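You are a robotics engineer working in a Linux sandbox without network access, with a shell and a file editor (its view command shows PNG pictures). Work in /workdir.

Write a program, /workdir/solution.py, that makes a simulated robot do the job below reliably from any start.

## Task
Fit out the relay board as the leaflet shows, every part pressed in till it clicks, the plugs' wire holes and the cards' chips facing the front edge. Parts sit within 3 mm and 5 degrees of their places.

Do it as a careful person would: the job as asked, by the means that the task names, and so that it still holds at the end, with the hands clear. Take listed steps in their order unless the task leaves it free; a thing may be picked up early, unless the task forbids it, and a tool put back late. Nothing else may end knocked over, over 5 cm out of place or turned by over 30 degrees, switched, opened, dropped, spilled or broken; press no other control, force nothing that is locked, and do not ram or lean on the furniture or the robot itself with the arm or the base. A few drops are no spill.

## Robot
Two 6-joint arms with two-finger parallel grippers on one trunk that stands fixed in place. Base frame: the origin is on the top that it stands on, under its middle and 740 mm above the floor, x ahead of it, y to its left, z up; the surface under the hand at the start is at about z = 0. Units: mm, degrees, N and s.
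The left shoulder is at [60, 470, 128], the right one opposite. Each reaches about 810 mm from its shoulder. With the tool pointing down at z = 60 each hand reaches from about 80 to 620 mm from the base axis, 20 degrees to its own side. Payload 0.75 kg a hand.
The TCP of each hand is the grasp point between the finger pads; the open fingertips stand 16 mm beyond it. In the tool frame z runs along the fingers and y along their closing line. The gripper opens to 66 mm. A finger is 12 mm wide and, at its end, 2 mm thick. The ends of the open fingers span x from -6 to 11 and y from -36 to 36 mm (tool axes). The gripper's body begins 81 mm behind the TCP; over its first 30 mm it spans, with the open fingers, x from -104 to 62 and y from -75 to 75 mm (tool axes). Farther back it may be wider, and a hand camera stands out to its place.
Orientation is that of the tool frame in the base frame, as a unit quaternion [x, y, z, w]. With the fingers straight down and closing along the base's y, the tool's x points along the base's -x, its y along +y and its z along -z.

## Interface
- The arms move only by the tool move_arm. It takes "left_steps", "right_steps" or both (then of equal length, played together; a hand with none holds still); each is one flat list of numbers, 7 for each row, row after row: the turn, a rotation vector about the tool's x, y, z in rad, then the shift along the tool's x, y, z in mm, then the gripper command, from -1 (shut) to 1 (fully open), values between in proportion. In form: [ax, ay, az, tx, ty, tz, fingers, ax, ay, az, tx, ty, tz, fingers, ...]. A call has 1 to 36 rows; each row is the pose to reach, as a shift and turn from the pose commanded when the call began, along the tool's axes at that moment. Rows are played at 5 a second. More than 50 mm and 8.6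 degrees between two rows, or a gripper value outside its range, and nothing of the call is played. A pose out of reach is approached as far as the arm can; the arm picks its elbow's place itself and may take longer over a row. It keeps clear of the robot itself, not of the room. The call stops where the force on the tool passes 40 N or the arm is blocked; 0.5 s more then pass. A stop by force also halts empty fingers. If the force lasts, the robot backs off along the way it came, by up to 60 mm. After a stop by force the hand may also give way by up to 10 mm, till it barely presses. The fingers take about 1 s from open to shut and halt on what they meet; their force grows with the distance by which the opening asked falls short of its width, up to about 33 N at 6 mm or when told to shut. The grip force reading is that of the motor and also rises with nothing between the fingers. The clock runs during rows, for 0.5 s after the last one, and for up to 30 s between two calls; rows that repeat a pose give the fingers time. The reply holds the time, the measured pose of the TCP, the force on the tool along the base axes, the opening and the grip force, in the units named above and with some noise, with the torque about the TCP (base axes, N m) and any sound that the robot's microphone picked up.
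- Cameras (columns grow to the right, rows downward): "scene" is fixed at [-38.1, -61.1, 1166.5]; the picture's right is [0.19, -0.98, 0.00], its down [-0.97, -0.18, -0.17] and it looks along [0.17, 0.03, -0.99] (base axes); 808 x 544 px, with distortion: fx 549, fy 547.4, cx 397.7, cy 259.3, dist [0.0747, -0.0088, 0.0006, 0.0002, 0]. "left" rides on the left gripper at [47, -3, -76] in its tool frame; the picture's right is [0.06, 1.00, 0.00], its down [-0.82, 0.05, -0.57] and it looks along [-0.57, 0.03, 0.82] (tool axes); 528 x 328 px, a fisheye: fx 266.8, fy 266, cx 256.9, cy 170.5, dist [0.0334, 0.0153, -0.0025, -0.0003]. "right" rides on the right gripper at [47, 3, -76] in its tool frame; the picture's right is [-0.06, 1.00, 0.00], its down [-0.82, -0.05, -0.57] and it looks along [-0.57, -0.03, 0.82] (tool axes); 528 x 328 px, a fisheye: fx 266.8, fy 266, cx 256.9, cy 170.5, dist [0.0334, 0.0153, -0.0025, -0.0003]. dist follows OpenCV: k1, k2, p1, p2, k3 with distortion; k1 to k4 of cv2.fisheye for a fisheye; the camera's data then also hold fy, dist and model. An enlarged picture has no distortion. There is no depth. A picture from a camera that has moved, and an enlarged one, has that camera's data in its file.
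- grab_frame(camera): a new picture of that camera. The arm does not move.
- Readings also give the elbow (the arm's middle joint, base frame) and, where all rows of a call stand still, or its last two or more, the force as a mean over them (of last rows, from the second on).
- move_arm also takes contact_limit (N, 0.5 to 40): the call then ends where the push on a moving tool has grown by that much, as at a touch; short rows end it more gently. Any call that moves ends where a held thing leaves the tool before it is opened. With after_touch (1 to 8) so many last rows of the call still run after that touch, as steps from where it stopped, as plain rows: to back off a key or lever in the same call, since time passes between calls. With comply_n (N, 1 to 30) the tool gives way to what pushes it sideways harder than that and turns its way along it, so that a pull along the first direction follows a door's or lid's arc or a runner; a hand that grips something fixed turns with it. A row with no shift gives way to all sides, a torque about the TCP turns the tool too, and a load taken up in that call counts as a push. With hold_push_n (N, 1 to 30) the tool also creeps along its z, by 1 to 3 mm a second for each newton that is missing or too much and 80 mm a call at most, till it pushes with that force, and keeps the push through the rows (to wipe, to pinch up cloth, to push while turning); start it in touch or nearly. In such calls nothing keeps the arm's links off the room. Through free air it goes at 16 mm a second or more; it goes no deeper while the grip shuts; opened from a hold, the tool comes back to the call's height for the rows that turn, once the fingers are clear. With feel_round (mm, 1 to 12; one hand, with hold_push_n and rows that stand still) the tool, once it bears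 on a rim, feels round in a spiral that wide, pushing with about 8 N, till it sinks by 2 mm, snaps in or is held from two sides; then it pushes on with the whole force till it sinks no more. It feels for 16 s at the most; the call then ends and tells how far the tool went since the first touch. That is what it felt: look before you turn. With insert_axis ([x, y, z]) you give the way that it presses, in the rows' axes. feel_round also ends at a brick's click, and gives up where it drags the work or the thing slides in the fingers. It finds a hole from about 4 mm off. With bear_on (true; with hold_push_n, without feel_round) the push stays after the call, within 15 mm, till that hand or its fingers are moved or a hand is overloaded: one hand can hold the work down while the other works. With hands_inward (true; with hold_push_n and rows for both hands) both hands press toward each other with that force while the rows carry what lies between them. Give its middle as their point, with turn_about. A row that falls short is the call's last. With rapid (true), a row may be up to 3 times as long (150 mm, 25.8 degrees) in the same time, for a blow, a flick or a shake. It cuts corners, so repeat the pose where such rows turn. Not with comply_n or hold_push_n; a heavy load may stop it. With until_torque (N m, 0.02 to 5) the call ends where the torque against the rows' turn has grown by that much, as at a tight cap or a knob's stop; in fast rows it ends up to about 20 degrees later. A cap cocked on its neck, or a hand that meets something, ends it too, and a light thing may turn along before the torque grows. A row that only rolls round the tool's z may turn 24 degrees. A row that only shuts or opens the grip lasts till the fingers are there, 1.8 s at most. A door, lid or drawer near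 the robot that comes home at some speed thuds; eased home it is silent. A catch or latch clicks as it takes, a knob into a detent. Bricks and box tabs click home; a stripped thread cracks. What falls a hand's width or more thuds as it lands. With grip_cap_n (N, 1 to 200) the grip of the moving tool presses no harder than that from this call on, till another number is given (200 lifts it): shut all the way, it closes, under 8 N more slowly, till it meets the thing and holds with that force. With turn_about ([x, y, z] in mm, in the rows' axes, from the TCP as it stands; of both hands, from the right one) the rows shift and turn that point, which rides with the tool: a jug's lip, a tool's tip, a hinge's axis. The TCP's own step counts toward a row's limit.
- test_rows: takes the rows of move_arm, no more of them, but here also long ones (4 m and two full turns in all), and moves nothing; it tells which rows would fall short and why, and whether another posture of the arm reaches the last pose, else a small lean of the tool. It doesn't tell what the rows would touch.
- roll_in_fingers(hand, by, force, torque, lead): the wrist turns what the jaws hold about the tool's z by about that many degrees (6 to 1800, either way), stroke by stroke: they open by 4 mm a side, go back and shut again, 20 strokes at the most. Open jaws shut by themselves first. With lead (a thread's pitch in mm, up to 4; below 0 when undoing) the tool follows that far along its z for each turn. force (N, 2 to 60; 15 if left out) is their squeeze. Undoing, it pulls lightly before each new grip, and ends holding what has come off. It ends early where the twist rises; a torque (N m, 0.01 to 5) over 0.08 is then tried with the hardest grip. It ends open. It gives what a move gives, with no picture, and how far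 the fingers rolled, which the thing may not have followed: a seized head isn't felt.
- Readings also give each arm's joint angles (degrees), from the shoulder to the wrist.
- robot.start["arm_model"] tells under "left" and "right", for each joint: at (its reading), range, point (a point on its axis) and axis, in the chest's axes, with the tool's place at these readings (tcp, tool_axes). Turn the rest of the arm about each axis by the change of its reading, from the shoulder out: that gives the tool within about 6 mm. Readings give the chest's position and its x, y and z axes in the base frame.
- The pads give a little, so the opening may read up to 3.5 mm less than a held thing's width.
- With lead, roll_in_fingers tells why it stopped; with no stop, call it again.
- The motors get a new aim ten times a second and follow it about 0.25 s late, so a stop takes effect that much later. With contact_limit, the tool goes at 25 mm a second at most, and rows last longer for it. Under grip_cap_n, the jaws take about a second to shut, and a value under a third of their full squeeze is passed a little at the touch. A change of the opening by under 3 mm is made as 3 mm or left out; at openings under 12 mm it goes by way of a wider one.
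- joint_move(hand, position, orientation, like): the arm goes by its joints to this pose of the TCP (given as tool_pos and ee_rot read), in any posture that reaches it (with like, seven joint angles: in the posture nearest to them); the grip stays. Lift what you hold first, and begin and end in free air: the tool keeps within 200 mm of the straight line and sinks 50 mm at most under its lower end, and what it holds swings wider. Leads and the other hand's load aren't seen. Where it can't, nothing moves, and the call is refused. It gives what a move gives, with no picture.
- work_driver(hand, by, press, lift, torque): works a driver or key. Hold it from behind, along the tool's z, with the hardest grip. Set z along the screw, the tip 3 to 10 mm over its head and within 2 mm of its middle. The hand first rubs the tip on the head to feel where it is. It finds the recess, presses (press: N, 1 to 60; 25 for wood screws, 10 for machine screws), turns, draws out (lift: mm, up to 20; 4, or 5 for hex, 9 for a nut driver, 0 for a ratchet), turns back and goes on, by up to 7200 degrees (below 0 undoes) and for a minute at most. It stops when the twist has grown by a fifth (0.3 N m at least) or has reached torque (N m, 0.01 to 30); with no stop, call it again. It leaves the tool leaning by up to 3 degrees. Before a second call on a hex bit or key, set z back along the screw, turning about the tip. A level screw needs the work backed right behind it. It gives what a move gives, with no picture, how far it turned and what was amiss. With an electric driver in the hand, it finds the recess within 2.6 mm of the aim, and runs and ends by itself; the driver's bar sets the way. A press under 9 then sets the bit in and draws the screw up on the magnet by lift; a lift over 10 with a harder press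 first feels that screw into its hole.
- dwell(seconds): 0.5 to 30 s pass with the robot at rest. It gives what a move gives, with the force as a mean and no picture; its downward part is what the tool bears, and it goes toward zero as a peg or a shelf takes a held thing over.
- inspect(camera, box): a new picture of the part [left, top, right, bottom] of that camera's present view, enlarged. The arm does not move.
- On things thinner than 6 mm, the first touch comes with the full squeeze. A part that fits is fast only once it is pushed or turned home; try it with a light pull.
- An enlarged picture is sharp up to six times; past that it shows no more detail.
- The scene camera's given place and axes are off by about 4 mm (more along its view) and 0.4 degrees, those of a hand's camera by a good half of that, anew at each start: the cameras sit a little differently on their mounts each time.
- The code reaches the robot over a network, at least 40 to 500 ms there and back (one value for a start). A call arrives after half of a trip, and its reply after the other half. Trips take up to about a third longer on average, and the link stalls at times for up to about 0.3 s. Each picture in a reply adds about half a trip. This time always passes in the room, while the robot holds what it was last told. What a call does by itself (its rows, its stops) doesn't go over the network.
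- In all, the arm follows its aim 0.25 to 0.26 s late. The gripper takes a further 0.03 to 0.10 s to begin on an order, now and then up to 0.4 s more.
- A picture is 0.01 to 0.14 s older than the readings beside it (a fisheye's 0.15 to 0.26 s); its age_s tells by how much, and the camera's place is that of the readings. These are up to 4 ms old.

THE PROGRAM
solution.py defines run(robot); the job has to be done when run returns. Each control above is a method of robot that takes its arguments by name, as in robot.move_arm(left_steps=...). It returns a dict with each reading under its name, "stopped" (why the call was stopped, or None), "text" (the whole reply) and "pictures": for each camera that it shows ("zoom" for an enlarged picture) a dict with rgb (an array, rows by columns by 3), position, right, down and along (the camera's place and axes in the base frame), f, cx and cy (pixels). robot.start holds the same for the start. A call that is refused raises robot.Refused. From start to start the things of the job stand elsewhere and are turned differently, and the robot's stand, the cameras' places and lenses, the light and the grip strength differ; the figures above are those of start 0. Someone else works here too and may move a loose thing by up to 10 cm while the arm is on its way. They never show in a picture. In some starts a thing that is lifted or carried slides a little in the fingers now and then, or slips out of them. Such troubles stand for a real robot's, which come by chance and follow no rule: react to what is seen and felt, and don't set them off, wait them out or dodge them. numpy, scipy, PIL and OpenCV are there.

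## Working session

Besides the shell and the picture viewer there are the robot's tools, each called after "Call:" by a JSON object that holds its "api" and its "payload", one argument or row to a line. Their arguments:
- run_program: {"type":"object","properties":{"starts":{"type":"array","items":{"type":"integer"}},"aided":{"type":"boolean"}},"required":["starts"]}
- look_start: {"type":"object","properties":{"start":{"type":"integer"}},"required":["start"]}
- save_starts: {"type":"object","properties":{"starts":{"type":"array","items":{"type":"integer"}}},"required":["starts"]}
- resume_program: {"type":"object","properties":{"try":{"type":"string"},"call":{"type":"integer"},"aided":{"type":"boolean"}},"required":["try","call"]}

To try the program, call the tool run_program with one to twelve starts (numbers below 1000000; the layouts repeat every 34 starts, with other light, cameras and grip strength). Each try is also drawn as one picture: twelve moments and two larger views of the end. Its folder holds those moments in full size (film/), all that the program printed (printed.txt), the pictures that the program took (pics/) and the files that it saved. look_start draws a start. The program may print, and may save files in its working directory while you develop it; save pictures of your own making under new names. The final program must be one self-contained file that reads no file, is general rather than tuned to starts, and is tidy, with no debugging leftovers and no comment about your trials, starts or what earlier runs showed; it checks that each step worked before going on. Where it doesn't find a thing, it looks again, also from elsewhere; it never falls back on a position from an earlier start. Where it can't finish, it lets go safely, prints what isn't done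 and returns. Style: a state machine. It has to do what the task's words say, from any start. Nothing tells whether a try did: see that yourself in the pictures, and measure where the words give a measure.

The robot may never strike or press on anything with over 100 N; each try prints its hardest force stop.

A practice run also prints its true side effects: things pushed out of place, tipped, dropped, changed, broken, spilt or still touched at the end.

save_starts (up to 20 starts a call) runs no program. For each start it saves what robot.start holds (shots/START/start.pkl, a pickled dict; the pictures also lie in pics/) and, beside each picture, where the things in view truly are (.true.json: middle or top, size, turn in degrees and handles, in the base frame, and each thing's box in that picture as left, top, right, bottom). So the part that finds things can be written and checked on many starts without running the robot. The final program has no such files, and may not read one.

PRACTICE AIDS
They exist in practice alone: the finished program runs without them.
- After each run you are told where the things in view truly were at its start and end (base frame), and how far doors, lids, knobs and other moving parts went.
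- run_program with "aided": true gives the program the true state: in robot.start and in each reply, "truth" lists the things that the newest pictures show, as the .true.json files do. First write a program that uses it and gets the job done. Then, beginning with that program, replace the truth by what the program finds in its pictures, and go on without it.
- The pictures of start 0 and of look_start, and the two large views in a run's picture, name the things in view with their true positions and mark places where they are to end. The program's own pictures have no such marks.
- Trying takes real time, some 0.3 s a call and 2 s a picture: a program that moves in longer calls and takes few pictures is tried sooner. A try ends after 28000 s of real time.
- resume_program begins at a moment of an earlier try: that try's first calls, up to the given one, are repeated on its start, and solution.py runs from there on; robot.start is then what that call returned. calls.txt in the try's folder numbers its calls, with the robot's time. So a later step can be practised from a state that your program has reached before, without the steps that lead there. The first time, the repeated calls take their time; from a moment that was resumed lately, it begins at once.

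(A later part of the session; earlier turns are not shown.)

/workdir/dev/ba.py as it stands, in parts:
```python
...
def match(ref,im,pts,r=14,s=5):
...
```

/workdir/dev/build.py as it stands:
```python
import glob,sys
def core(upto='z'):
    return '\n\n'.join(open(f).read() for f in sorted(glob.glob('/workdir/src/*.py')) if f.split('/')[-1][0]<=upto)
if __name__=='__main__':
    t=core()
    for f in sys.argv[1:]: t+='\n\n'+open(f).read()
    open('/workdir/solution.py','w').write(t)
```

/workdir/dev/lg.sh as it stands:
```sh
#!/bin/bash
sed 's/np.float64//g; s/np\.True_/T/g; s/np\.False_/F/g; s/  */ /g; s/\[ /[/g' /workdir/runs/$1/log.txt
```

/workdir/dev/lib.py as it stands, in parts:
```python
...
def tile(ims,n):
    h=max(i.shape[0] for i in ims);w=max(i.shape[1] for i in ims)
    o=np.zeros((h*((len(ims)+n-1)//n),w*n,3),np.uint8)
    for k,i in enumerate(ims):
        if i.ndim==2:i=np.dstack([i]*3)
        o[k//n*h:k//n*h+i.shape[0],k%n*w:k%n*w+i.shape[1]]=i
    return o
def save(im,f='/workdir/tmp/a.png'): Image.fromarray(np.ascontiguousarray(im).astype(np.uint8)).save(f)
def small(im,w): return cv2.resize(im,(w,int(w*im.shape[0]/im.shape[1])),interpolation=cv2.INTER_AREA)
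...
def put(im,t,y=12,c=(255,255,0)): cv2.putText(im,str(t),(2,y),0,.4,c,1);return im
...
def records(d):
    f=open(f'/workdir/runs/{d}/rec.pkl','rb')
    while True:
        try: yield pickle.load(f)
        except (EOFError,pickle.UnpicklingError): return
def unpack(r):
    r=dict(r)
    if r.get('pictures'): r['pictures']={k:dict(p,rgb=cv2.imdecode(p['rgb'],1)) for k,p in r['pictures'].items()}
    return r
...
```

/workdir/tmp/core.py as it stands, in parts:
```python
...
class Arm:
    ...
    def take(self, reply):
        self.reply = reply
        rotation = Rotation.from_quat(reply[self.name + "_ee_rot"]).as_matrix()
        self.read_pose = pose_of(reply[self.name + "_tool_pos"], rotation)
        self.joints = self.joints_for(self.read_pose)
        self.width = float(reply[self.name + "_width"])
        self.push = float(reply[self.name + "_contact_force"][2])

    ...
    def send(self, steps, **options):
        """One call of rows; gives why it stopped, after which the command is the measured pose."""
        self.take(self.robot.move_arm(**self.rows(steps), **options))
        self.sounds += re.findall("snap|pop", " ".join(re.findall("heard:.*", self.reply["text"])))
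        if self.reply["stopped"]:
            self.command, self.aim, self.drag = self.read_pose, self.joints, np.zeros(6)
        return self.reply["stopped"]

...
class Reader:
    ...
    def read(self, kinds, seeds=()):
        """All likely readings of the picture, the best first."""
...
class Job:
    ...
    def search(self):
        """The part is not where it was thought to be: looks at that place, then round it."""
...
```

Call:
{"api": "run_program", "payload": {
  "starts": [16,17,1,3,19,21,24,6],
  "aided": true
}}

```text
start 16: the program ran to its end; ended at 2005 s after 1526 calls; force stops 0; side effects: none; picture: runs/012_start16/film.png
truly, at the start (base frame, mm): blue relay middle [299.0, 217.0, 11.0], turned 92.0 degrees; orange relay middle [285.0, 277.0, 11.0], turned 53.0 degrees; orange relay middle [269.0, 346.0, 17.0], turned -79.0 degrees; blue relay middle [260.0, 483.0, 11.0], turned 167.0 degrees; pink fuse middle [189.0, 219.0, 7.0], turned -79.0 degrees; green fuse middle [106.0, 87.0, 7.0], turned -172.0 degrees; red fuse middle [456.0, 384.0, 7.0], turned -107.0 degrees; yellow fuse middle [364.0, 289.0, 7.0], turned 166.0 degrees; three-way terminal plug middle [259.0, -207.0, 9.0], turned 82.0 degrees; five-way terminal plug middle [255.0, -469.0, 9.0], turned -108.0 degrees; two-way terminal plug middle [206.0, -210.0, 13.0], turned -54.0 degrees; four-way terminal plug middle [115.0, -256.0, 13.0], turned -125.0 degrees; green control card middle [319.0, -202.0, 5.0], turned 109.0 degrees; blue network card middle [404.0, -347.0, 23.0], turned -93.0 degrees; silver converter middle [346.0, -266.0, 10.0], turned 175.0 degrees; heat sink middle [148.0, -33.0, 12.0], turned 24.0 degrees
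truly, at the end (base frame, mm): blue relay middle [332.0, 116.0, 43.0], turned 90.0 degrees; orange relay middle [332.0, 6.0, 43.0], turned 90.0 degrees; orange relay middle [332.0, 61.0, 43.0], turned 90.0 degrees; blue relay middle [332.0, -49.0, 43.0], turned -90.0 degrees; pink fuse middle [282.0, 116.0, 39.0], turned 90.0 degrees; green fuse middle [282.0, 61.0, 39.0], turned 90.0 degrees; red fuse middle [282.0, 6.0, 42.0], turned 90.0 degrees; yellow fuse middle [282.0, -49.0, 40.0], turned 90.0 degrees; three-way terminal plug middle [232.0, 116.0, 43.0], turned -90.0 degrees; five-way terminal plug middle [232.0, 61.0, 41.0], turned -90.0 degrees; two-way terminal plug middle [232.0, 6.0, 41.0], turned -91.0 degrees; four-way terminal plug middle [232.0, -49.0, 40.0], turned -90.0 degrees; green control card middle [363.0, -108.0, 49.0], turned -90.0 degrees; blue network card middle [288.0, -108.0, 49.0], turned -90.0 degrees; silver converter middle [383.0, -25.0, 35.0], turned 90.0 degrees; heat sink middle [383.0, 112.0, 41.0], turned 90.0 degrees
All parts are in.
cpu 86 clock 2004.4 calls 1526

start 17: the program ran to its end; ended at 2942 s after 2089 calls; force stops 1, the hardest at 40 N; side effects: none; picture: runs/012_start17/film.png
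truly, at the start (base frame, mm): blue relay middle [239.0, 344.0, 17.0], turned -101.0 degrees; orange relay middle [370.0, 359.0, 17.0], turned -64.0 degrees; orange relay middle [166.0, 328.0, 11.0], turned 118.0 degrees; blue relay middle [408.0, 439.0, 17.0], turned -88.0 degrees; pink fuse middle [315.0, 292.0, 7.0], turned 143.0 degrees; green fuse middle [102.0, 240.0, 7.0], turned 40.0 degrees; red fuse middle [173.0, 258.0, 7.0], turned -5.0 degrees; yellow fuse middle [169.0, 202.0, 7.0], turned -167.0 degrees; three-way terminal plug middle [147.0, -82.0, 13.0], turned -49.0 degrees; five-way terminal plug middle [204.0, -403.0, 9.0], turned -97.0 degrees; two-way terminal plug middle [92.0, 25.0, 13.0], turned -67.0 degrees; four-way terminal plug middle [253.0, -223.0, 13.0], turned -137.0 degrees; green control card middle [274.0, -137.0, 5.0], turned -112.0 degrees; blue network card middle [319.0, -241.0, 23.0], turned -68.0 degrees; silver converter middle [110.0, -225.0, 10.0], turned -135.0 degrees; heat sink middle [159.0, 119.0, 12.0], turned 120.0 degrees
truly, at the end (base frame, mm): blue relay middle [332.0, 216.0, 43.0], turned 90.0 degrees; orange relay middle [332.0, 161.0, 43.0], turned -90.0 degrees; orange relay middle [332.0, 106.0, 43.0], turned 90.0 degrees; blue relay middle [332.0, 51.0, 43.0], turned -90.0 degrees; pink fuse middle [282.0, 216.0, 41.0], turned 90.0 degrees; green fuse middle [282.0, 161.0, 39.0], turned 90.0 degrees; red fuse middle [282.0, 106.0, 40.0], turned 90.0 degrees; yellow fuse middle [282.0, 51.0, 39.0], turned 90.0 degrees; three-way terminal plug middle [233.0, 216.0, 39.0], turned -90.0 degrees; five-way terminal plug middle [232.0, 161.0, 39.0], turned -90.0 degrees; two-way terminal plug middle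 [232.0, 105.0, 38.0], turned -90.0 degrees; four-way terminal plug middle [232.0, 51.0, 42.0], turned -90.0 degrees; green control card middle [363.0, -8.0, 49.0], turned -90.0 degrees; blue network card middle [288.0, -8.0, 49.0], turned -90.0 degrees; silver converter middle [383.0, 75.0, 35.0], turned 90.0 degrees; heat sink middle [383.0, 212.0, 41.0], turned 90.0 degrees
Not fitted: Q2, X4
cpu 132 clock 2941.4 calls 2089

start 1: the program ran to its end; ended at 2157 s after 2210 calls; force stops 0; side effects: none; picture: runs/012_start1/film.png
truly, at the start (base frame, mm): blue relay middle [197.0, 205.0, 11.0], turned -93.0 degrees; orange relay middle [342.0, 290.0, 17.0], turned -105.0 degrees; orange relay middle [268.0, 278.0, 11.0], turned -111.0 degrees; blue relay middle [260.0, 483.0, 11.0], turned 99.0 degrees; pink fuse middle [14.0, 280.0, 7.0], turned -36.0 degrees; green fuse middle [500.0, 359.0, 7.0], turned 70.0 degrees; red fuse middle [137.0, 364.0, 7.0], turned 131.0 degrees; yellow fuse middle [412.0, 290.0, 7.0], turned 166.0 degrees; three-way terminal plug middle [132.0, -172.0, 9.0], turned -122.0 degrees; five-way terminal plug middle [139.0, -322.0, 9.0], turned -85.0 degrees; two-way terminal plug middle [202.0, -205.0, 13.0], turned -88.0 degrees; four-way terminal plug middle [229.0, -329.0, 13.0], turned -136.0 degrees; green control card middle [329.0, -272.0, 23.0], turned -106.0 degrees; blue network card middle [302.0, -356.0, 5.0], turned 132.0 degrees; silver converter middle [394.0, -282.0, 10.0], turned -10.0 degrees; heat sink middle [308.0, 368.0, 12.0], turned 109.0 degrees
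truly, at the end (base frame, mm): blue relay middle [332.0, 116.0, 43.0], turned 90.0 degrees; orange relay middle [332.0, 61.0, 43.0], turned -90.0 degrees; orange relay middle [332.0, 6.0, 43.0], turned -90.0 degrees; blue relay middle [332.0, -49.0, 43.0], turned -90.0 degrees; pink fuse middle [282.0, 116.0, 42.0], turned 90.0 degrees; green fuse middle [500.0, 359.0, 7.0], turned 70.0 degrees; red fuse middle [282.0, 6.0, 39.0], turned 90.0 degrees; yellow fuse middle [282.0, -49.0, 42.0], turned -90.0 degrees; three-way terminal plug middle [232.0, 116.0, 38.0], turned -90.0 degrees; five-way terminal plug middle [232.0, 61.0, 39.0], turned -90.0 degrees; two-way terminal plug middle [232.0, 6.0, 43.0], turned -90.0 degrees; four-way terminal plug middle [232.0, -49.0, 42.0], turned -90.0 degrees; green control card middle [363.0, -108.0, 49.0], turned -90.0 degrees; blue network card middle [288.0, -108.0, 49.0], turned -90.0 degrees; silver converter middle [383.0, -25.0, 35.0], turned -90.0 degrees; heat sink middle [383.0, 112.0, 41.0], turned -90.0 degrees
Not fitted: F2
cpu 110 clock 2156.7 calls 2210

start 3: the program ran to its end; ended at 4244 s after 4158 calls; force stops 2, the hardest at 47 N; side effects: none; picture: runs/012_start3/film.png
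truly, at the start (base frame, mm): blue relay middle [374.0, 111.0, 17.0], turned -69.0 degrees; orange relay middle [365.0, 165.0, 17.0], turned -91.0 degrees; orange relay middle [249.0, 192.0, 11.0], turned 159.0 degrees; blue relay middle [347.0, 410.0, 11.0], turned -94.0 degrees; pink fuse middle [457.0, 82.0, 7.0], turned -151.0 degrees; green fuse middle [245.0, 308.0, 7.0], turned 14.0 degrees; red fuse middle [84.0, -34.0, 7.0], turned 6.0 degrees; yellow fuse middle [320.0, 189.0, 7.0], turned -36.0 degrees; three-way terminal plug middle [211.0, -393.0, 13.0], turned -108.0 degrees; five-way terminal plug middle [202.0, -573.0, 9.0], turned -45.0 degrees; two-way terminal plug middle [80.0, -226.0, 8.0], turned -159.0 degrees; four-way terminal plug middle [131.0, -333.0, 13.0], turned -73.0 degrees; green control card middle [276.0, -350.0, 23.0], turned -94.0 degrees; blue network card middle [361.0, -427.0, 5.0], turned 30.0 degrees; silver converter middle [399.0, -328.0, 10.0], turned 50.0 degrees; heat sink middle [78.0, 335.0, 12.0], turned 80.0 degrees
truly, at the end (base frame, mm): blue relay middle [332.0, 16.0, 43.0], turned -90.0 degrees; orange relay middle [332.0, -39.0, 43.0], turned -90.0 degrees; orange relay middle [332.0, -94.0, 43.0], turned -90.0 degrees; blue relay middle [356.0, 413.0, 11.0], turned -108.0 degrees; pink fuse middle [282.0, 16.0, 41.0], turned 90.0 degrees; green fuse middle [282.0, -39.0, 40.0], turned -90.0 degrees; red fuse middle [282.0, -94.0, 40.0], turned 90.0 degrees; yellow fuse middle [282.0, -149.0, 39.0], turned -90.0 degrees; three-way terminal plug middle [231.0, 16.0, 39.0], turned -90.0 degrees; five-way terminal plug middle [232.0, -39.0, 40.0], turned -90.0 degrees; two-way terminal plug middle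 [231.0, -94.0, 39.0], turned -90.0 degrees; four-way terminal plug middle [232.0, -149.0, 39.0], turned -89.0 degrees; green control card middle [363.0, -208.0, 49.0], turned -90.0 degrees; blue network card middle [352.0, -429.0, 5.0], turned 29.0 degrees; silver converter middle [383.0, -125.0, 35.0], turned -90.0 degrees; heat sink middle [78.0, 335.0, 12.0], turned 80.0 degrees
Not fitted: Q1, Q2, K4, NETWORK
cpu 206 clock 4243.6 calls 4158

start 19: the program ran to its end; ended at 2029 s after 1836 calls; force stops 1, the hardest at 46 N; side effects: none; picture: runs/012_start19/film.png
truly, at the start (base frame, mm): blue relay middle [266.0, 313.0, 11.0], turned -39.0 degrees; orange relay middle [402.0, 346.0, 11.0], turned -11.0 degrees; orange relay middle [262.0, 487.0, 17.0], turned -98.0 degrees; blue relay middle [415.0, 605.0, 11.0], turned 59.0 degrees; pink fuse middle [285.0, 559.0, 7.0], turned 62.0 degrees; green fuse middle [160.0, 194.0, 7.0], turned 148.0 degrees; red fuse middle [248.0, 434.0, 7.0], turned 79.0 degrees; yellow fuse middle [407.0, 281.0, 7.0], turned -99.0 degrees; three-way terminal plug middle [295.0, -207.0, 13.0], turned -48.0 degrees; five-way terminal plug middle [133.0, -348.0, 9.0], turned -160.0 degrees; two-way terminal plug middle [149.0, -27.0, 8.0], turned -103.0 degrees; four-way terminal plug middle [216.0, -221.0, 13.0], turned -140.0 degrees; green control card middle [303.0, -136.0, 5.0], turned 146.0 degrees; blue network card middle [162.0, -120.0, 23.0], turned -102.0 degrees; silver converter middle [459.0, 41.0, 10.0], turned 45.0 degrees; heat sink middle [158.0, 75.0, 12.0], turned -44.0 degrees
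truly, at the end (base frame, mm): blue relay middle [332.0, 216.0, 43.0], turned 90.0 degrees; orange relay middle [332.0, 106.0, 43.0], turned 90.0 degrees; orange relay middle [332.0, 161.0, 43.0], turned 90.0 degrees; blue relay middle [332.0, 51.0, 43.0], turned 90.0 degrees; pink fuse middle [282.0, 216.0, 40.0], turned 90.0 degrees; green fuse middle [282.0, 161.0, 39.0], turned 90.0 degrees; red fuse middle [282.0, 106.0, 41.0], turned 90.0 degrees; yellow fuse middle [282.0, 51.0, 41.0], turned 90.0 degrees; three-way terminal plug middle [232.0, 216.0, 39.0], turned -90.0 degrees; five-way terminal plug middle [232.0, 162.0, 40.0], turned -90.0 degrees; two-way terminal plug middle [232.0, 106.0, 40.0], turned -90.0 degrees; four-way terminal plug middle [232.0, 51.0, 39.0], turned -90.0 degrees; green control card middle [363.0, -8.0, 49.0], turned -90.0 degrees; blue network card middle [288.0, -8.0, 49.0], turned -90.0 degrees; silver converter middle [383.0, 75.0, 35.0], turned -90.0 degrees; heat sink middle [383.0, 152.0, 42.0], turned -90.0 degrees
Not fitted: Q2
cpu 105 clock 2029.0 calls 1836

start 21: the program ran to its end; ended at 2504 s after 2277 calls; force stops 18, the hardest at 50 N; side effects: none; picture: runs/012_start21/film.png
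truly, at the start (base frame, mm): blue relay middle [201.0, 116.0, 17.0], turned -76.0 degrees; orange relay middle [272.0, 134.0, 17.0], turned -81.0 degrees; orange relay middle [170.0, 283.0, 11.0], turned -6.0 degrees; blue relay middle [233.0, 231.0, 17.0], turned -109.0 degrees; pink fuse middle [204.0, 425.0, 7.0], turned -85.0 degrees; green fuse middle [347.0, 170.0, 7.0], turned -133.0 degrees; red fuse middle [366.0, 233.0, 7.0], turned 36.0 degrees; yellow fuse middle [495.0, 156.0, 7.0], turned -2.0 degrees; three-way terminal plug middle [125.0, -325.0, 13.0], turned -101.0 degrees; five-way terminal plug middle [181.0, -602.0, 9.0], turned 43.0 degrees; two-way terminal plug middle [232.0, -366.0, 13.0], turned -97.0 degrees; four-way terminal plug middle [297.0, -328.0, 9.0], turned 96.0 degrees; green control card middle [130.0, -257.0, 5.0], turned -64.0 degrees; blue network card middle [293.0, -431.0, 23.0], turned -56.0 degrees; silver converter middle [373.0, -395.0, 10.0], turned 45.0 degrees; heat sink middle [439.0, -18.0, 12.0], turned -22.0 degrees
truly, at the end (base frame, mm): blue relay middle [332.0, 16.0, 43.0], turned 90.0 degrees; orange relay middle [332.0, -39.0, 43.0], turned 90.0 degrees; orange relay middle [332.0, -94.0, 43.0], turned 90.0 degrees; blue relay middle [332.0, -149.0, 43.0], turned 90.0 degrees; pink fuse middle [282.0, 16.0, 44.0], turned 90.0 degrees; green fuse middle [282.0, -39.0, 41.0], turned 90.0 degrees; red fuse middle [282.0, -91.0, 40.0], turned -90.0 degrees; yellow fuse middle [282.0, -150.0, 39.0], turned -90.0 degrees; three-way terminal plug middle [232.0, 17.0, 43.0], turned -90.0 degrees; five-way terminal plug middle [232.0, -39.0, 38.0], turned -90.0 degrees; two-way terminal plug middle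 [232.0, -93.0, 38.0], turned -90.0 degrees; four-way terminal plug middle [231.0, -149.0, 39.0], turned -90.0 degrees; green control card middle [363.0, -208.0, 49.0], turned -90.0 degrees; blue network card middle [288.0, -208.0, 49.0], turned -90.0 degrees; silver converter middle [383.0, -125.0, 35.0], turned -90.0 degrees; heat sink middle [383.0, 12.0, 41.0], turned 90.0 degrees
Not fitted: Q2, F3
cpu 148 clock 2503.8 calls 2277

start 24: the program ran to its end; ended at 2090 s after 1703 calls; force stops 1, the hardest at 40 N; side effects: none; picture: runs/012_start24/film.png
truly, at the start (base frame, mm): blue relay middle [357.0, 152.0, 11.0], turned -140.0 degrees; orange relay middle [263.0, 154.0, 17.0], turned -96.0 degrees; orange relay middle [404.0, 226.0, 17.0], turned -67.0 degrees; blue relay middle [245.0, 290.0, 17.0], turned -103.0 degrees; pink fuse middle [94.0, -2.0, 7.0], turned 139.0 degrees; green fuse middle [413.0, 94.0, 7.0], turned 92.0 degrees; red fuse middle [184.0, 108.0, 7.0], turned -162.0 degrees; yellow fuse middle [198.0, 247.0, 7.0], turned -76.0 degrees; three-way terminal plug middle [145.0, -237.0, 13.0], turned -97.0 degrees; five-way terminal plug middle [285.0, -603.0, 9.0], turned -46.0 degrees; two-way terminal plug middle [250.0, -324.0, 13.0], turned -71.0 degrees; four-way terminal plug middle [288.0, -432.0, 9.0], turned -30.0 degrees; green control card middle [318.0, -312.0, 23.0], turned -112.0 degrees; blue network card middle [182.0, -436.0, 23.0], turned -73.0 degrees; silver converter middle [387.0, -478.0, 10.0], turned -56.0 degrees; heat sink middle [119.0, -115.0, 12.0], turned -42.0 degrees
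truly, at the end (base frame, mm): blue relay middle [332.0, -149.0, 43.0], turned 90.0 degrees; orange relay middle [332.0, -39.0, 43.0], turned 90.0 degrees; orange relay middle [332.0, -94.0, 43.0], turned -90.0 degrees; blue relay middle [332.0, 16.0, 43.0], turned -90.0 degrees; pink fuse middle [282.0, 16.0, 41.0], turned -90.0 degrees; green fuse middle [282.0, -39.0, 42.0], turned 90.0 degrees; red fuse middle [282.0, -94.0, 39.0], turned 90.0 degrees; yellow fuse middle [282.0, -149.0, 40.0], turned 90.0 degrees; three-way terminal plug middle [232.0, 16.0, 40.0], turned -89.0 degrees; five-way terminal plug middle [232.0, -39.0, 40.0], turned -89.0 degrees; two-way terminal plug middle [232.0, -94.0, 39.0], turned -90.0 degrees; four-way terminal plug middle [232.0, -149.0, 40.0], turned -90.0 degrees; green control card middle [363.0, -208.0, 49.0], turned -90.0 degrees; blue network card middle [288.0, -208.0, 49.0], turned -90.0 degrees; silver converter middle [383.0, -125.0, 35.0], turned -90.0 degrees; heat sink middle [383.0, 12.0, 41.0], turned 90.0 degrees
Not fitted: Q2
cpu 101 clock 2090.1 calls 1703

start 6: the program ran to its end; ended at 1889 s after 1891 calls; force stops 1, the hardest at 60 N; side effects: none; picture: runs/012_start6/film.png
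truly, at the start (base frame, mm): blue relay middle [145.0, 178.0, 17.0], turned -69.0 degrees; orange relay middle [197.0, 279.0, 11.0], turned -127.0 degrees; orange relay middle [303.0, 335.0, 11.0], turned -75.0 degrees; blue relay middle [380.0, 497.0, 11.0], turned 27.0 degrees; pink fuse middle [506.0, 273.0, 7.0], turned 165.0 degrees; green fuse middle [451.0, 186.0, 7.0], turned -133.0 degrees; red fuse middle [275.0, 210.0, 7.0], turned -147.0 degrees; yellow fuse middle [388.0, 362.0, 7.0], turned -52.0 degrees; three-way terminal plug middle [178.0, -279.0, 13.0], turned -52.0 degrees; five-way terminal plug middle [87.0, -275.0, 13.0], turned -122.0 degrees; two-way terminal plug middle [92.0, -97.0, 13.0], turned -92.0 degrees; four-way terminal plug middle [285.0, -346.0, 9.0], turned -116.0 degrees; green control card middle [339.0, -267.0, 5.0], turned -99.0 degrees; blue network card middle [159.0, -188.0, 23.0], turned -64.0 degrees; silver converter middle [252.0, -505.0, 10.0], turned 104.0 degrees; heat sink middle [381.0, 413.0, 12.0], turned -3.0 degrees
truly, at the end (base frame, mm): blue relay middle [332.0, 116.0, 43.0], turned -90.0 degrees; orange relay middle [332.0, 61.0, 43.0], turned 90.0 degrees; orange relay middle [332.0, 6.0, 43.0], turned 90.0 degrees; blue relay middle [332.0, -49.0, 43.0], turned -90.0 degrees; pink fuse middle [282.0, 116.0, 40.0], turned 90.0 degrees; green fuse middle [282.0, 61.0, 40.0], turned 90.0 degrees; red fuse middle [282.0, 6.0, 40.0], turned 90.0 degrees; yellow fuse middle [282.0, -49.0, 42.0], turned -90.0 degrees; three-way terminal plug middle [232.0, 116.0, 40.0], turned -91.0 degrees; five-way terminal plug middle [233.0, 61.0, 41.0], turned -91.0 degrees; two-way terminal plug middle [232.0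, 6.0, 39.0], turned -90.0 degrees; four-way terminal plug middle [279.0, -283.0, 13.0], turned 76.0 degrees; green control card middle [363.0, -108.0, 49.0], turned -90.0 degrees; blue network card middle [288.0, -108.0, 49.0], turned -90.0 degrees; silver converter middle [383.0, -25.0, 35.0], turned 90.0 degrees; heat sink middle [365.0, 254.0, 17.0], turned 98.0 degrees
Not fitted: Q2, X4
cpu 97 clock 1889.4 calls 1891
```

```bash
cd /workdir; dev/lg.sh 012_start16 | grep -n "PLAN.*True\|press\|TEXT\|MOUNTED" | sed 's/^[0-9]*://' | tail -52 | cut -c1-200 | sed 's/the commanded pose is now the measured one//; s/it sank and bears again, or is held from two sides/SANK/; s/tool went since the first touch//'
```

```text
[914 1254] press rim [-0.44 0.74 7. 0.04 -0.23 0.06] [0.3, 0.9, 2.7] 46.7
[915 1256] TEXT the right : [0.4, -0.3, -1.0] | heard: snap | stopped in row 10 (right hand): SANK; the commanded pose is n
[915 1256] press feel [0.65 0.51 1.13 0.58 -0.63 -0.02] [-1.7, -1.6, -1.5] 46.7
[915 1256] MOUNTED NETWORK
[1091 1390] PLAN F1 next_move pink fuse left True 0.0 [180. 260. 13.3] [284.22 119.42 25.5 ] tilt [0, 0] 16.1
[1107 1414] STATE press
[1108 1416] press rim [0.1 -0.19 9.08 -0.26 0.17 0.06] [-2.0, 1.5, 11.6] 14.8
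[1109 1419] TEXT the left : [0.0, 0.4, -10.0] | heard: snap | stopped in row 10 (left hand): SANK; the commanded pose is no
[1109 1419] press feel [0.44 0.39 -0.77 -0.47 -0.2 0.24] [0.3, 0.6, 2.3] 14.8
[1109 1419] MOUNTED F1
[1186 1508] PLAN F2 next_move green fuse left True 0.0 [100. 160. 13.3] [285.21 64.43 25.5 ] tilt [0, 0] 16.1
[1199 1534] STATE press
[1200 1536] press rim [0.51 0.24 9.39 -0.01 0.03 0.02] [-0.7, 0.6, 11.3] 14.8
[1201 1540] TEXT the left : [-0.5, 0.6, -9.6] | heard: snap | stopped in row 10 (left hand): SANK; the commanded pose is no
[1201 1540] press feel [0.07 0.61 -0.27 -0.46 -0.1 0.09] [-0.6, 1.4, 1.4] 14.8
[1201 1540] MOUNTED F2
[1269 1613] PLAN F3 next_move red fuse left True 0.0 [360. 420. 13.3] [286.2 9.44 25.5 ] tilt [0, 0] 16.1
[1285 1637] STATE press
[1286 1639] press rim [-0.36 -2.52 9.33 -0.1 -0.08 -0.11] [-0.5, -1.4, 8.1] 14.8
[1287 1645] TEXT the left : [0.6, 3.0, -10.0] | heard: snap | stopped in row 10 (left hand): SANK; the commanded pose is no
[1287 1645] press feel [0.78 0.14 -0.83 -1.13 -0.78 0.24] [-2.1, 5.6, 0.3] 14.8
[1287 1645] MOUNTED F3
[1342 1690] PLAN F4 next_move yellow fuse left True 0.7 [360. 340. 13.3] [287.2 -45.55 25.5 ] tilt [8, 8] 16.1
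[1358 1713] STATE press
[1359 1715] press rim [0.81 -0.34 8.39 -0.25 -0.17 0.09] [-0.2, -2.6, 9.9] 14.8
[1360 1718] TEXT the left : [0.0, 0.3, -8.8] | heard: snap | stopped in row 10 (left hand): SANK; the commanded pose is now
[1360 1718] press feel [1.1 -0.03 -0.36 -0.83 -0.54 0.48] [-2.1, 5.2, 1.5] 14.8
[1360 1718] MOUNTED F4
[1390 1764] PLAN X1 next_move three-way plug right True 2.5 [320. -240. 12.5] [234.23 118.52 25.5 ] tilt [24, 24] 17.7
[1404 1791] STATE press
[1405 1793] press rim [-0.2 1.83 8.4 0.58 -0.15 -0.2 ] [3.1, 6.2, 10.1] 16.7
[1406 1801] TEXT the right : [2.4, 0.2, -10.2] | heard: snap | stopped in row 10 (right hand): SANK; the commanded pose is 
[1406 1801] press feel [2.18 3.87 -1.51 3.77 -0.56 -0.84] [-0.9, -1.7, 1.2] 16.7
[1406 1801] MOUNTED X1
[1454 1880] PLAN X2 next_move five-way plug right True 0.7 [300. -480. 12.5] [235.22 63.53 25.5 ] tilt [8, 8] 37.800000000000004
[1469 1905] STATE press
[1470 1907] press rim [-1.24 1.41 7.18 -0.07 0.09 0.26] [-0.9, -2.0, 7.1] 36.9
[1471 1915] TEXT the right : [2.6, -1.2, -8.7] | heard: snap | stopped in row 10 (right hand): SANK; the commanded pose is 
[1471 1915] press feel [1.88 1.54 -1.52 1.7 -1.03 0.61] [1.8, 8.2, 4.0] 37.2
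[1471 1915] MOUNTED X2
[1480 1922] PLAN X3 next_move two-way plug right True 0.0 [213.09 -206.61 12.5 ] [236.21 8.54 25.5 ] tilt [0, 0] 14.94
[1493 1946] STATE press
[1494 1948] press rim [1.17 1.59 7.88 0.07 -0.21 -0.26] [0.2, 0.2, 3.4] 14.1
[1495 1958] TEXT the right : [-0.2, -1.3, -7.5] | heard: snap | stopped in row 10 (right hand): SANK; the commanded pose is
[1495 1958] press feel [1.03 1.35 -0.02 2.02 -0.47 0.11] [-0.1, -2.3, -1.0] 14.1
[1495 1958] MOUNTED X3
[1503 1965] PLAN X4 next_move four-way plug right True 0.0 [122.47 -253.46 12.5 ] [237.2 -46.46 25.5 ] tilt [0, 0] 30.18
[1516 1987] STATE press
[1517 1988] press rim [0.79 -0.77 7.49 0.24 -0.17 0.01] [1.2, 2.0, 4.9] 29.3
[1518 1992] TEXT the right : [-0.1, 0.7, -6.4] | heard: snap | stopped in row 10 (right hand): SANK; the commanded pose is 
[1518 1992] press feel [1.09 1.14 -0.75 1.7 -0.72 -0.13] [-0.8, -1.3, 0.8] 29.3
[1518 1992] MOUNTED X4
```

```bash
cd /workdir/dev; cat > z4.py <<'E'
from lib import *
import re
d=sys.argv[1]
L=open(f'../runs/{d}/log.txt').read()
M={int(a):b for a,b in re.findall(r'\[(\d+) \d+\] MOUNTED (\S+)',L)}
ims=[];cur=None
for e in records(d):
    if e['kind']=='call':
        n=e['n']
        if n in M: cur=(M[n],n);trace=[]
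        if cur and cur[0][0] in 'FX':
            r=e['r'];h='left' if any('left' in k or v=='left' for k,v in e['k'].items()) else 'right'
            if h+'_tool_pos' in r and e['name']=='move_arm': trace.append((r[h+'_tool_pos'][2],r[h+'_contact_force'][2],r[h+'_width']))
            if e['name']=='inspect':
                key={'F1':'pink','F2':'green f','F3':'red','F4':'yellow','X1':'three','X2':'five','X3':'two','X4':'four'}[cur[0]]
                t=[t for t in r['truth'] if key in t['name']]
                print(cur,t and (t[0]['centre'],t[0]['tilt']),trace)
                ims.append(put(small(unpack(r)['pictures']['zoom']['rgb'],330),cur[0]));cur=None
save(tile(ims,4))
E
python z4.py 012_start16
```

```text
('F1', 1109) ([282.0, 116.0, 39.0], 1) [(53.0, 2.3, 14.8), (53.7, -6.6, 14.8), (57.0, -0.6, 27.7), (138.4, -5.6, 27.7), (138.9, 1.1, 65.7)]
('F2', 1201) ([282.0, 61.0, 39.0], 2) [(51.4, 1.4, 14.8), (51.7, -4.9, 14.8), (54.1, -1.2, 27.7), (131.9, -5.5, 27.7), (132.5, -2.9, 65.7)]
('F3', 1287) ([282.0, 6.0, 42.0], 1) [(49.4, 0.3, 14.8), (53.1, -7.4, 14.8), (57.0, -2.4, 27.7), (135.4, -5.3, 27.7), (136.0, 2.0, 65.7)]
('F4', 1360) ([282.0, -49.0, 40.0], 1) [(51.3, 1.5, 14.8), (53.0, -7.7, 14.8), (55.6, -2.5, 27.7), (130.9, -4.6, 27.7), (136.4, -0.9, 65.7)]
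('X1', 1406) ([232.0, 116.0, 43.0], 3) [(45.6, 1.2, 16.7), (50.6, -4.8, 16.7), (51.0, -0.6, 30.0), (129.8, -0.5, 30.0), (123.4, 0.8, 65.7)]
('X2', 1471) ([232.0, 61.0, 41.0], 2) [(52.9, 4.0, 37.2), (55.8, -11.3, 37.2), (56.0, -0.9, 50.2), (136.8, -4.1, 50.2), (137.4, 0.7, 66.1)]
('X3', 1495) ([232.0, 6.0, 41.0], 1) [(49.5, -1.0, 14.1), (52.9, -8.9, 14.1), (56.2, -1.9, 27.4), (132.8, -4.5, 27.4), (133.4, 1.4, 66.1)]
('X4', 1518) ([232.0, -49.0, 40.0], 1) [(50.3, 0.8, 29.3), (52.9, -8.9, 29.3), (55.8, -2.6, 42.6), (133.5, -5.2, 42.6), (130.8, -1.2, 66.1)]
```

View /workdir/tmp/a.png

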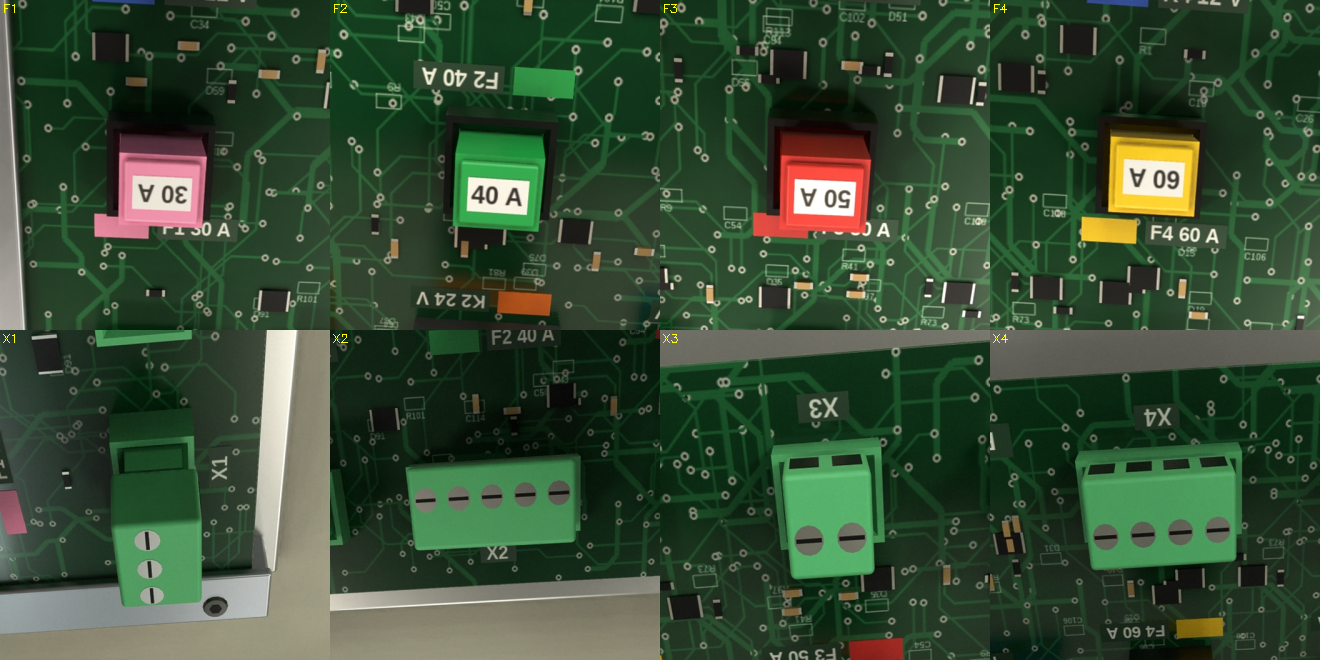

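```bash
cd /workdir; cat > dev/sm.py <<'E'
import sys,re
d=sys.argv[1];lo=float(sys.argv[2]) if len(sys.argv)>2 else 0;hi=float(sys.argv[3]) if len(sys.argv)>3 else 1e9;pat=sys.argv[4] if len(sys.argv)>4 else 'PLAN|STOPPED|missing|MOUNTED|REFUSED|pop|thud|found'
last=None;k=0
for l in open(f'/workdir/runs/{d}/log.txt'):
    m=re.match(r'\[(\d+) (\d+)\] (.*)',l)
    if not m or not lo<=int(m[2])<=hi or not re.search(pat,m[3]):continue
    t=m[3]
    for a,b in (('np.float64',''),('np.True_','T'),('np.False_','F'),('; the commanded pose is now the measured one',''),('it sank and bears again, or is held from two sides','SANK'),(' tool went since the first touch',''),('next_move ',''),('stopped in row','st'),(' (the readings are from after the stop)',''),('hand would fall short','short')):t=t.replace(a,b)
    t=re.sub(r'(\d+, ){3,}','..',t);t=re.sub(r'(\d\d\d?)\.\d+',r'\1',t);t=re.sub(r' +',' ',t).replace('[ ','[').replace(' ]',']')
    key=re.sub(r'[-\d. ]+','',t)
    if key==last:k+=1;continue
    if k:print('   x',k)
    last,k=key,0;print(m[1],m[2],t[:210])
if k:print('   x',k)
E
for s in 16 17 1 3 19 21 24 6; do echo == $s; dev/lg.sh 012_start$s | grep -c "test "; dev/lg.sh 012_start$s | grep "STOPPED\|missing" | sed 's/^\[[0-9]* //; s/; the commanded.*//' | cut -c1-100 | awk '{k=$0; sub(/^[0-9]*\]/,"",k); if(k!=l)printf "%s | ",$0; l=k} END{print ""}' | cut -c1-900; done
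```

```text
== 16
282
311] missing [] | 398] STOPPED no clear way | 717] STOPPED the part does not go into its socket | 783] STOPPED the fingers did not meet the part | 809] STOPPED no clear way | 1343] missing [] | 
== 17
442
373] missing [] | 651] STOPPED stopped in row 2 (left hand): the force on the tool passed its limit at 40 N (the readi | 1491] STOPPED no clear way | 2554] missing ['heat sink', 'four-way plug'] | 
== 1
696
357] missing ['heat sink'] | 698] missing [] | 1701] STOPPED no clear way | 
== 3
1548
460] missing [] | 478] STOPPED no clear way | 1212] STOPPED the fingers did not meet the part | 3777] STOPPED the part does not go into its socket | 
== 19
348
170] STOPPED no clear way | 339] missing [] | 787] missing ['heat sink'] | 1013] STOPPED no clear way | 1598] STOPPED stopped in row 20 (left hand): the force on the tool passed its limit at 46 N (the rea | 
== 21
462
156] STOPPED no clear way | 335] missing [] | 502] STOPPED stopped in row 3 (left hand): the force on the tool passed its limit at 46 N (the readi | 537] STOPPED stopped in row 3 (left hand): the force on the tool passed its limit at 48 N (the readi | 606] STOPPED stopped in row 3 (left hand): the force on the tool passed its limit at 50 N (the readi | 641] STOPPED stopped in row 3 (left hand): the force on the tool passed its limit at 48 N (the readi | 781] STOPPED stopped in row 3 (left hand): the force on the tool passed its limit at 44 N (the readi | 815] STOPPED stopped in row 3 (left hand): the force on the tool passed its limit at 48 N (the readi | 851] STOPPED stopped in row 3 (left hand): the force on the tool passed its limit at 46 N (the readi | 921] STOPPED stopped in row 3 (left hand): the force on the tool passed its limit at 48 N (the readi | 1019] STOPPED stopped in row 3
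== 24
320
330] missing [] | 482] STOPPED no clear way | 713] missing ['heat sink'] | 823] STOPPED the arm fell short | 960] missing ['heat sink'] | 1105] STOPPED the part does not go into its socket | 1155] STOPPED stopped in row 6 (left hand): the force on the tool passed its limit at 40 N (the read | 1281] STOPPED no clear way | 
== 6
444
278] missing [] | 468] STOPPED stopped in row 2 (left hand): the force on the tool passed its limit at 60 N (the readi | 548] missing ['heat sink'] | 1802] STOPPED no clear way | 
```

```bash
cd /workdir; cat runs/012*/log.txt | grep " test " | sed 's/.*(row [0-9]*: //; s/short by.*degrees//; s/[0-9.]\+ mm//' | sort | uniq -c | sort -rn | head; python dev/sm.py 012_start16 340 830 'PLAN|STOPPED|MOUNTED|test|barred|press|width' | head -70
```

```text
   4213 joint 6 at its end (1 is at the shoulder); ; another posture of the arm reaches the last pose)
    147 the arm would meet the robot's body; ; another posture of the arm reaches the last pose)
     43 joint 5 at its end (1 is at the shoulder); ; another posture of the arm reaches the last pose)
     21 joint 5, 6 at its end (1 is at the shoulder); ; another posture of the arm reaches the last pose)
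     12 the arm is stretched; ; another posture of the arm reaches the last pose)
      2 joint 3, 6 at its end (1 is at the shoulder); ; another posture of the arm reaches the last pose)
      1 [865 938] test 18 hort by  and 3.0 degrees; no clear posture reaches the last pose from here; it does with the tool turned by [13.0, 5.0, -4.0] degrees about the base axes)
      1 [864 938] test 18 hort by  and 3.0 degrees; no clear posture reaches the last pose from here; it does with the tool turned by [13.0, 5.0, -4.0] degrees about the base axes)
      1 [853 930] test 38 rt by  and 132.0 degrees; no clear posture reaches the last pose from here; it does with the tool turned by [13.0, 5.0, -4.0] degrees about the base axes)
      1 [852 930] test 37 rt by  and 134.0 degrees; no clear posture reaches the last pose from here; it does with the tool turned by [13.0, 5.0, -4.0] degrees about the base axes)
246 348 test 29 , ..36 (row 21: joint 6 at its end (1 is at the shoulder); short by 8.0 mm and 74 degrees; another posture of the arm reaches the last pose)
   x 5
251 348 barred right [88 13 128 -82 20 -76] [120. -20. 12.] [140. -40. 0.]
253 348 PLAN Q1 heat sink right False 7.8 [120. -20. 12.] [100. -60. 0.] tilt [51, 39] 30
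   x 1
268 378 width 29 30 28
281 398 test 28 uld fall short: row 21 (row 21: joint 6 at its end (1 is at the shoulder); short by 11 mm and 220 degrees; another posture of the arm reaches the last pose)
282 398 test 37 ould fall short: row 27 (row 27: joint 6 at its end (1 is at the shoulder); short by 9.0 mm and 239 degrees; another posture of the arm reaches the last pose)
283 398 test 31 uld fall short: row 24 (row 24: joint 6 at its end (1 is at the shoulder); short by 11 mm and 221 degrees; another posture of the arm reaches the last pose)
   x 2
286 398 test 39 ould fall short: row 29 (row 29: joint 6 at its end (1 is at the shoulder); short by 8.0 mm and 235 degrees; another posture of the arm reaches the last pose)
286 398 STOPPED no clear way
289 403 test 37 ..36 (row 27: joint 6 at its end (1 is at the shoulder); short by 2.0 mm and 149 degrees; another posture of the arm reaches the last pose)
   x 11
301 403 test 35 row ..35 (row 31: joint 6 at its end (1 is at the shoulder); short by 2.0 mm and 152 degrees; another posture of the arm reaches the last pose)
302 403 test 38 ..36 (row 31: joint 6 at its end (1 is at the shoulder); short by 2.0 mm and 156 degrees; another posture of the arm reaches the last pose)
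303 403 test 34 ort: row ..34 (row 31: joint 6 at its end (1 is at the shoulder); short by 3.0 mm and 153 degrees; another posture of the arm reaches the last pose)
304 403 test 33 l short: row 31, 32, 33 (row 31: joint 6 at its end (1 is at the shoulder); short by 2.0 mm and 151 degrees; another posture of the arm reaches the last pose)
305 403 test 34 ort: row ..34 (row 31: joint 6 at its end (1 is at the shoulder); short by 2.0 mm and 150 degrees; another posture of the arm reaches the last pose)
306 403 test 38 row ..36 (row 32: joint 6 at its end (1 is at the shoulder); short by 4.0 mm and 151 degrees; another posture of the arm reaches the last pose)
307 403 test 37 ..36 (row 30: joint 6 at its end (1 is at the shoulder); short by 2.0 mm and 151 degrees; another posture of the arm reaches the last pose)
   x 1
309 403 test 30 l short: row 28, 29, 30 (row 28: joint 6 at its end (1 is at the shoulder); short by 3.0 mm and 148 degrees; another posture of the arm reaches the last pose)
310 403 test 34 ort: row ..34 (row 31: joint 6 at its end (1 is at the shoulder); short by 3.0 mm and 153 degrees; another posture of the arm reaches the last pose)
   x 1
312 403 test 35 row ..35 (row 31: joint 6 at its end (1 is at the shoulder); short by 3.0 mm and 149 degrees; another posture of the arm reaches the last pose)
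313 403 test 36 ..36 (row 23: joint 6 at its end (1 is at the shoulder); short by 2.0 mm and 145 degrees; another posture of the arm reaches the last pose)
   x 11
335 428 PLAN Q1 heat sink left True 0.0 [117 -59 17.] [384 116 25] tilt [0, 0] 30
342 442 width 29 30 29
350 452 STATE press
351 454 press rim [1.13 0.91 21 -0.27 -0.19 -0.08] [0.6, -0.6, 3.5] 29
352 460 press feel [0.64 2.19 -2.1 -0.47 -0.34 -0.06] [-5.4, 6.5, -2.6] 29
352 460 MOUNTED Q1
358 467 barred left [-108 24 109 15 82 17] [25 199 12.] [80. 180. 0.]
360 472 barred right [101 57 45 -38 57 -114] [25 199 12.] [60. -140. 0.]
   x 1
362 472 test 29 , ..33 (row 27: joint 6 at its end (1 is at the shoulder); short by 5.0 mm and 82 degrees; another posture of the arm reaches the last pose)
   x 5
367 472 barred left [-92 -3.95 138 2.66 44. 109] [25 199 12.] [76 214 12.]
369 472 PLAN Q2 heat sink left False 3.0 [25 199 12.] [45 211 12.] tilt [0, 0] 30
376 493 width 28 30 28
389 513 PLAN Q2 heat sink left False 3.3 [60. 220. 12.] [100. 200. 0.] tilt [39, 51] 30
   x 1
410 544 width 29 30 28
423 562 PLAN Q2 heat sink left True 0.0 [100. 200. 17.] [385 61 25] tilt [0, 0] 30
429 574 width 29 30 28
437 584 STATE press
438 586 press rim [1.54 -2.53 21 -0.2 -0.36 0.03] [1.0, -1.5, 3.8] 29
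439 596 press feel [0.85 -3.11 -1.28 -1.45 -1.41 0.] [5.5, -8.0, 3.8] 29
439 596 MOUNTED Q2
449 608 test 26 : row ..30 (row 26: joint 6 at its end (1 is at the shoulder); short by 4.0 mm and 59 degrees; another posture of the arm reaches the last pose)
   x 1
451 608 test 27 w ..31 (row 26: joint 6 at its end (1 is at the shoulder); short by 4.0 mm and 59 degrees; another posture of the arm reaches the last pose)
   x 3
454 608 barred right [54 46 51 -3.39 84 -124] [353 -261 9.5] [387 -19 25]
456 608 PLAN DC-DC converter right True 0.3 [353 -261 9.5] [387 -19 25] tilt [0, 0] 50
463 622 width 49 50 28
470 633 STATE press
471 635 press rim [-0.76 0.17 6.18 0.2 -0.02 -0.33] [5.6, 7.0, 11] 49
472 649 press feel [3.92 -0.09 -0.96 2.53 -2.33 0.16] [-3.3, -4.6, 1.0] 49
473 652 press bear 24 [3.44 -0.41 1.12 2.96 -2.8 0.12] [-7.8, -10, -1.5] 49
   x 1
481 666 STATE press
482 668 press rim [-0.07 0.18 6. 0.18 -0.26 -0.03] [1.8, 2.4, 3.8] 49
484 687 press feel [1.37 -0.82 1.84 -0.53 -0.9 -0.17] [0.4, -1.1, 3.4] 49
485 690 press bear 24 [1.31 -1.38 2.83 0.14 -1.49 -0.33] [-4.9, -7.6, -2.9] 49
   x 1
493 704 STATE press
494 706 press rim [1.12 -1.12 2.04 -0.41 -0.16 -0.01] [6.7, 9.4, 8.7] 49
```

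```bash
cd /workdir; python dev/sm.py 012_start16 625 900 'PLAN|STOPPED|MOUNTED|press |hold |hover|TEXT|pre |at grasp|width|set ' | cut -c1-150 | head -64
```

```text
465 625 hold converter 0.91 [0.5 -0.06 -0.69] [0.3 -0.98 -0.1]
   x 1
470 633 hover [0.39 2.2 24 0.2 -0.01 -0.25]
471 635 press rim [-0.76 0.17 6.18 0.2 -0.02 -0.33] [5.6, 7.0, 11] 49
472 649 TEXT the right: [3.3, -1.4, -7.1] | st 10 (right hand): SANK
472 649 press feel [3.92 -0.09 -0.96 2.53 -2.33 0.16] [-3.3, -4.6, 1.0] 49
473 652 TEXT st 13 (right hand): the force on the tool changed by as much as was asked; the commanded pose now lies on the row's line, as far along as
473 652 press bear 24 [3.44 -0.41 1.12 2.96 -2.8 0.12] [-7.8, -10, -1.5] 49
474 657 TEXT st 17 (right hand): the force on the tool changed by as much as was asked; the commanded pose now lies on the row's line, as far along as
474 657 press bear 31 [3.72 -0.27 2.09 2.85 -2.8 0.14] [-8.0, -11, -1.8] 49
479 663 hold converter 0.90 [1.47 0.02 -4.15] [0.88 4.32 0.18]
481 666 hover [-0.82 -1.08 20 -0.14 0.1 -0.01]
482 668 press rim [-0.07 0.18 6. 0.18 -0.26 -0.03] [1.8, 2.4, 3.8] 49
483 686 TEXT the right: [-0.1, 0.3, -0.5]
484 687 TEXT st 4 (right hand): the force on the tool changed by as much as was asked; the commanded pose now lies on the row's line, as far along as 
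484 687 press feel [1.37 -0.82 1.84 -0.53 -0.9 -0.17] [0.4, -1.1, 3.4] 49
485 690 TEXT st 13 (right hand): the force on the tool changed by as much as was asked; the commanded pose now lies on the row's line, as far along as
485 690 press bear 24 [1.31 -1.38 2.83 0.14 -1.49 -0.33] [-4.9, -7.6, -2.9] 49
486 694 TEXT st 17 (right hand): the force on the tool changed by as much as was asked; the commanded pose now lies on the row's line, as far along as
486 694 press bear 31 [1.89 -0.8 2.49 0.68 -2.19 -0.49] [-1.1, 0.1, -0.4] 49
491 700 hold converter 0.84 [0.14 0.05 -0.49] [-0.79 0.04 -0.17]
493 704 hover [-0.21 -1.42 12 -0.95 0.45 -0.24]
494 706 press rim [1.12 -1.12 2.04 -0.41 -0.16 -0.01] [6.7, 9.4, 8.7] 49
495 709 TEXT st 12 (right hand): the force on the tool changed by as much as was asked; the commanded pose now lies on the row's line, as far along as
495 709 press bear 24 [0.91 -1.54 5.37 -0.19 -0.39 -0.13] [-8.7, -12, -0.6] 49
496 713 TEXT st 17 (right hand): the force on the tool changed by as much as was asked; the commanded pose now lies on the row's line, as far along as
496 713 press bear 31 [1.71 -0.47 2.12 0.6 -0.77 -0.07] [-1.3, -1.2, 2.1] 49
498 717 STOPPED the part does not go into its socket
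501 721 hold converter 0.89 [0.04 0. 0.02] [0.04 0.11 0.]
   x 1
507 730 set [-1.37 0.06 2.07 0.01 -0.14 -0.15] 3.2
512 734 PLAN DC-DC converter right True 0.3 [120. -80. 9.5] [387 -19 25] tilt [0, 0] 50
515 737 pre [(T, 1360, (0.96), 1.0), (T, 1348, (0.52), 1.0)] [-2.09 -0.39 0.]
517 743 at grasp [1.58 0.01 -0.09] 3.5
518 745 width 49 50 28
520 748 hold converter 0.92 [-0.62 -0.04 -0.97] [0.13 -0.82 0.09]
   x 1
525 755 hover [2.69 -0.17 31 0.33 -0.54 -0.13]
526 756 press rim [1.24 -0.74 2.54 -0.11 0.14 -0.] [1.9, 1.1, 8.1] 49
527 760 TEXT heard: snap | st 16 (right hand): the force on the tool changed by as much as was asked; the commanded pose now lies on the row's line, a
527 760 press bear 24 [2.24 -0.79 -2.02 1.12 -0.83 -0.06] [4.7, 7.3, 0.9] 49
527 760 MOUNTED DC-DC
537 772 PLAN K2 orange relay left True 0.0 [264 350 17] [335 65 25] tilt [0, 0] 28
540 776 pre [(T, 816, (0.75), (0.99)), (T, 816, (0.75), (0.99)), (T, 816, (0.75), (0.99))] [0.29 -0.07 0.]
542 781 at grasp [0.93 -0.51 -0.36] 4.0
543 783 width 0.0 28 22
543 783 STOPPED the fingers did not meet the part
554 795 PLAN K2 orange relay left True 0.0 [282 430 17] [335 65 25] tilt [0, 0] 28
557 799 pre [(T, 821, (0.78), (0.99)), (T, 821, (0.78), (0.99)), (T, 821, (0.78), (0.99))] [0.28 -0.8 0.]
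559 805 at grasp [-0.25 0.97 1.51] 4.0
560 806 width 27 28 29
562 809 hold orange relay 1.00 [-0.58 0.11 0.32] [0.07 -0.62 0.07]
568 809 STOPPED no clear way
571 815 hold orange relay 1.00 [-0.04 -0.02 0.11] [0.02 0.02 0.]
   x 1
578 827 set [0.8 0.04 -0.29 -0.21 -0.1 -0.05] 9.3
589 832 PLAN K2 orange relay left True 0.0 [300. 400. 17] [335 65 25] tilt [0, 0] 28
593 836 pre [(T, 850, (0.99), (1.0)), (T, 850, (0.99), (1.0)), (T, 850, (0.99), (1.0))] [0.45 -0.58 0.]
595 842 at grasp [-0.58 -0.8 1.25] 3.9
596 844 width 27 28 28
599 846 hold orange relay 1.00 [0.94 0.09 0.18] [0.3 0.5 0.11]
   x 1
605 854 hover [-0.54 -1.37 24 -0.14 -0.17 -0.01]
606 856 press rim [0.72 0.13 6.52 -0.14 -0.08 -0.25] [0.4, -0.1, 5.7] 27
```

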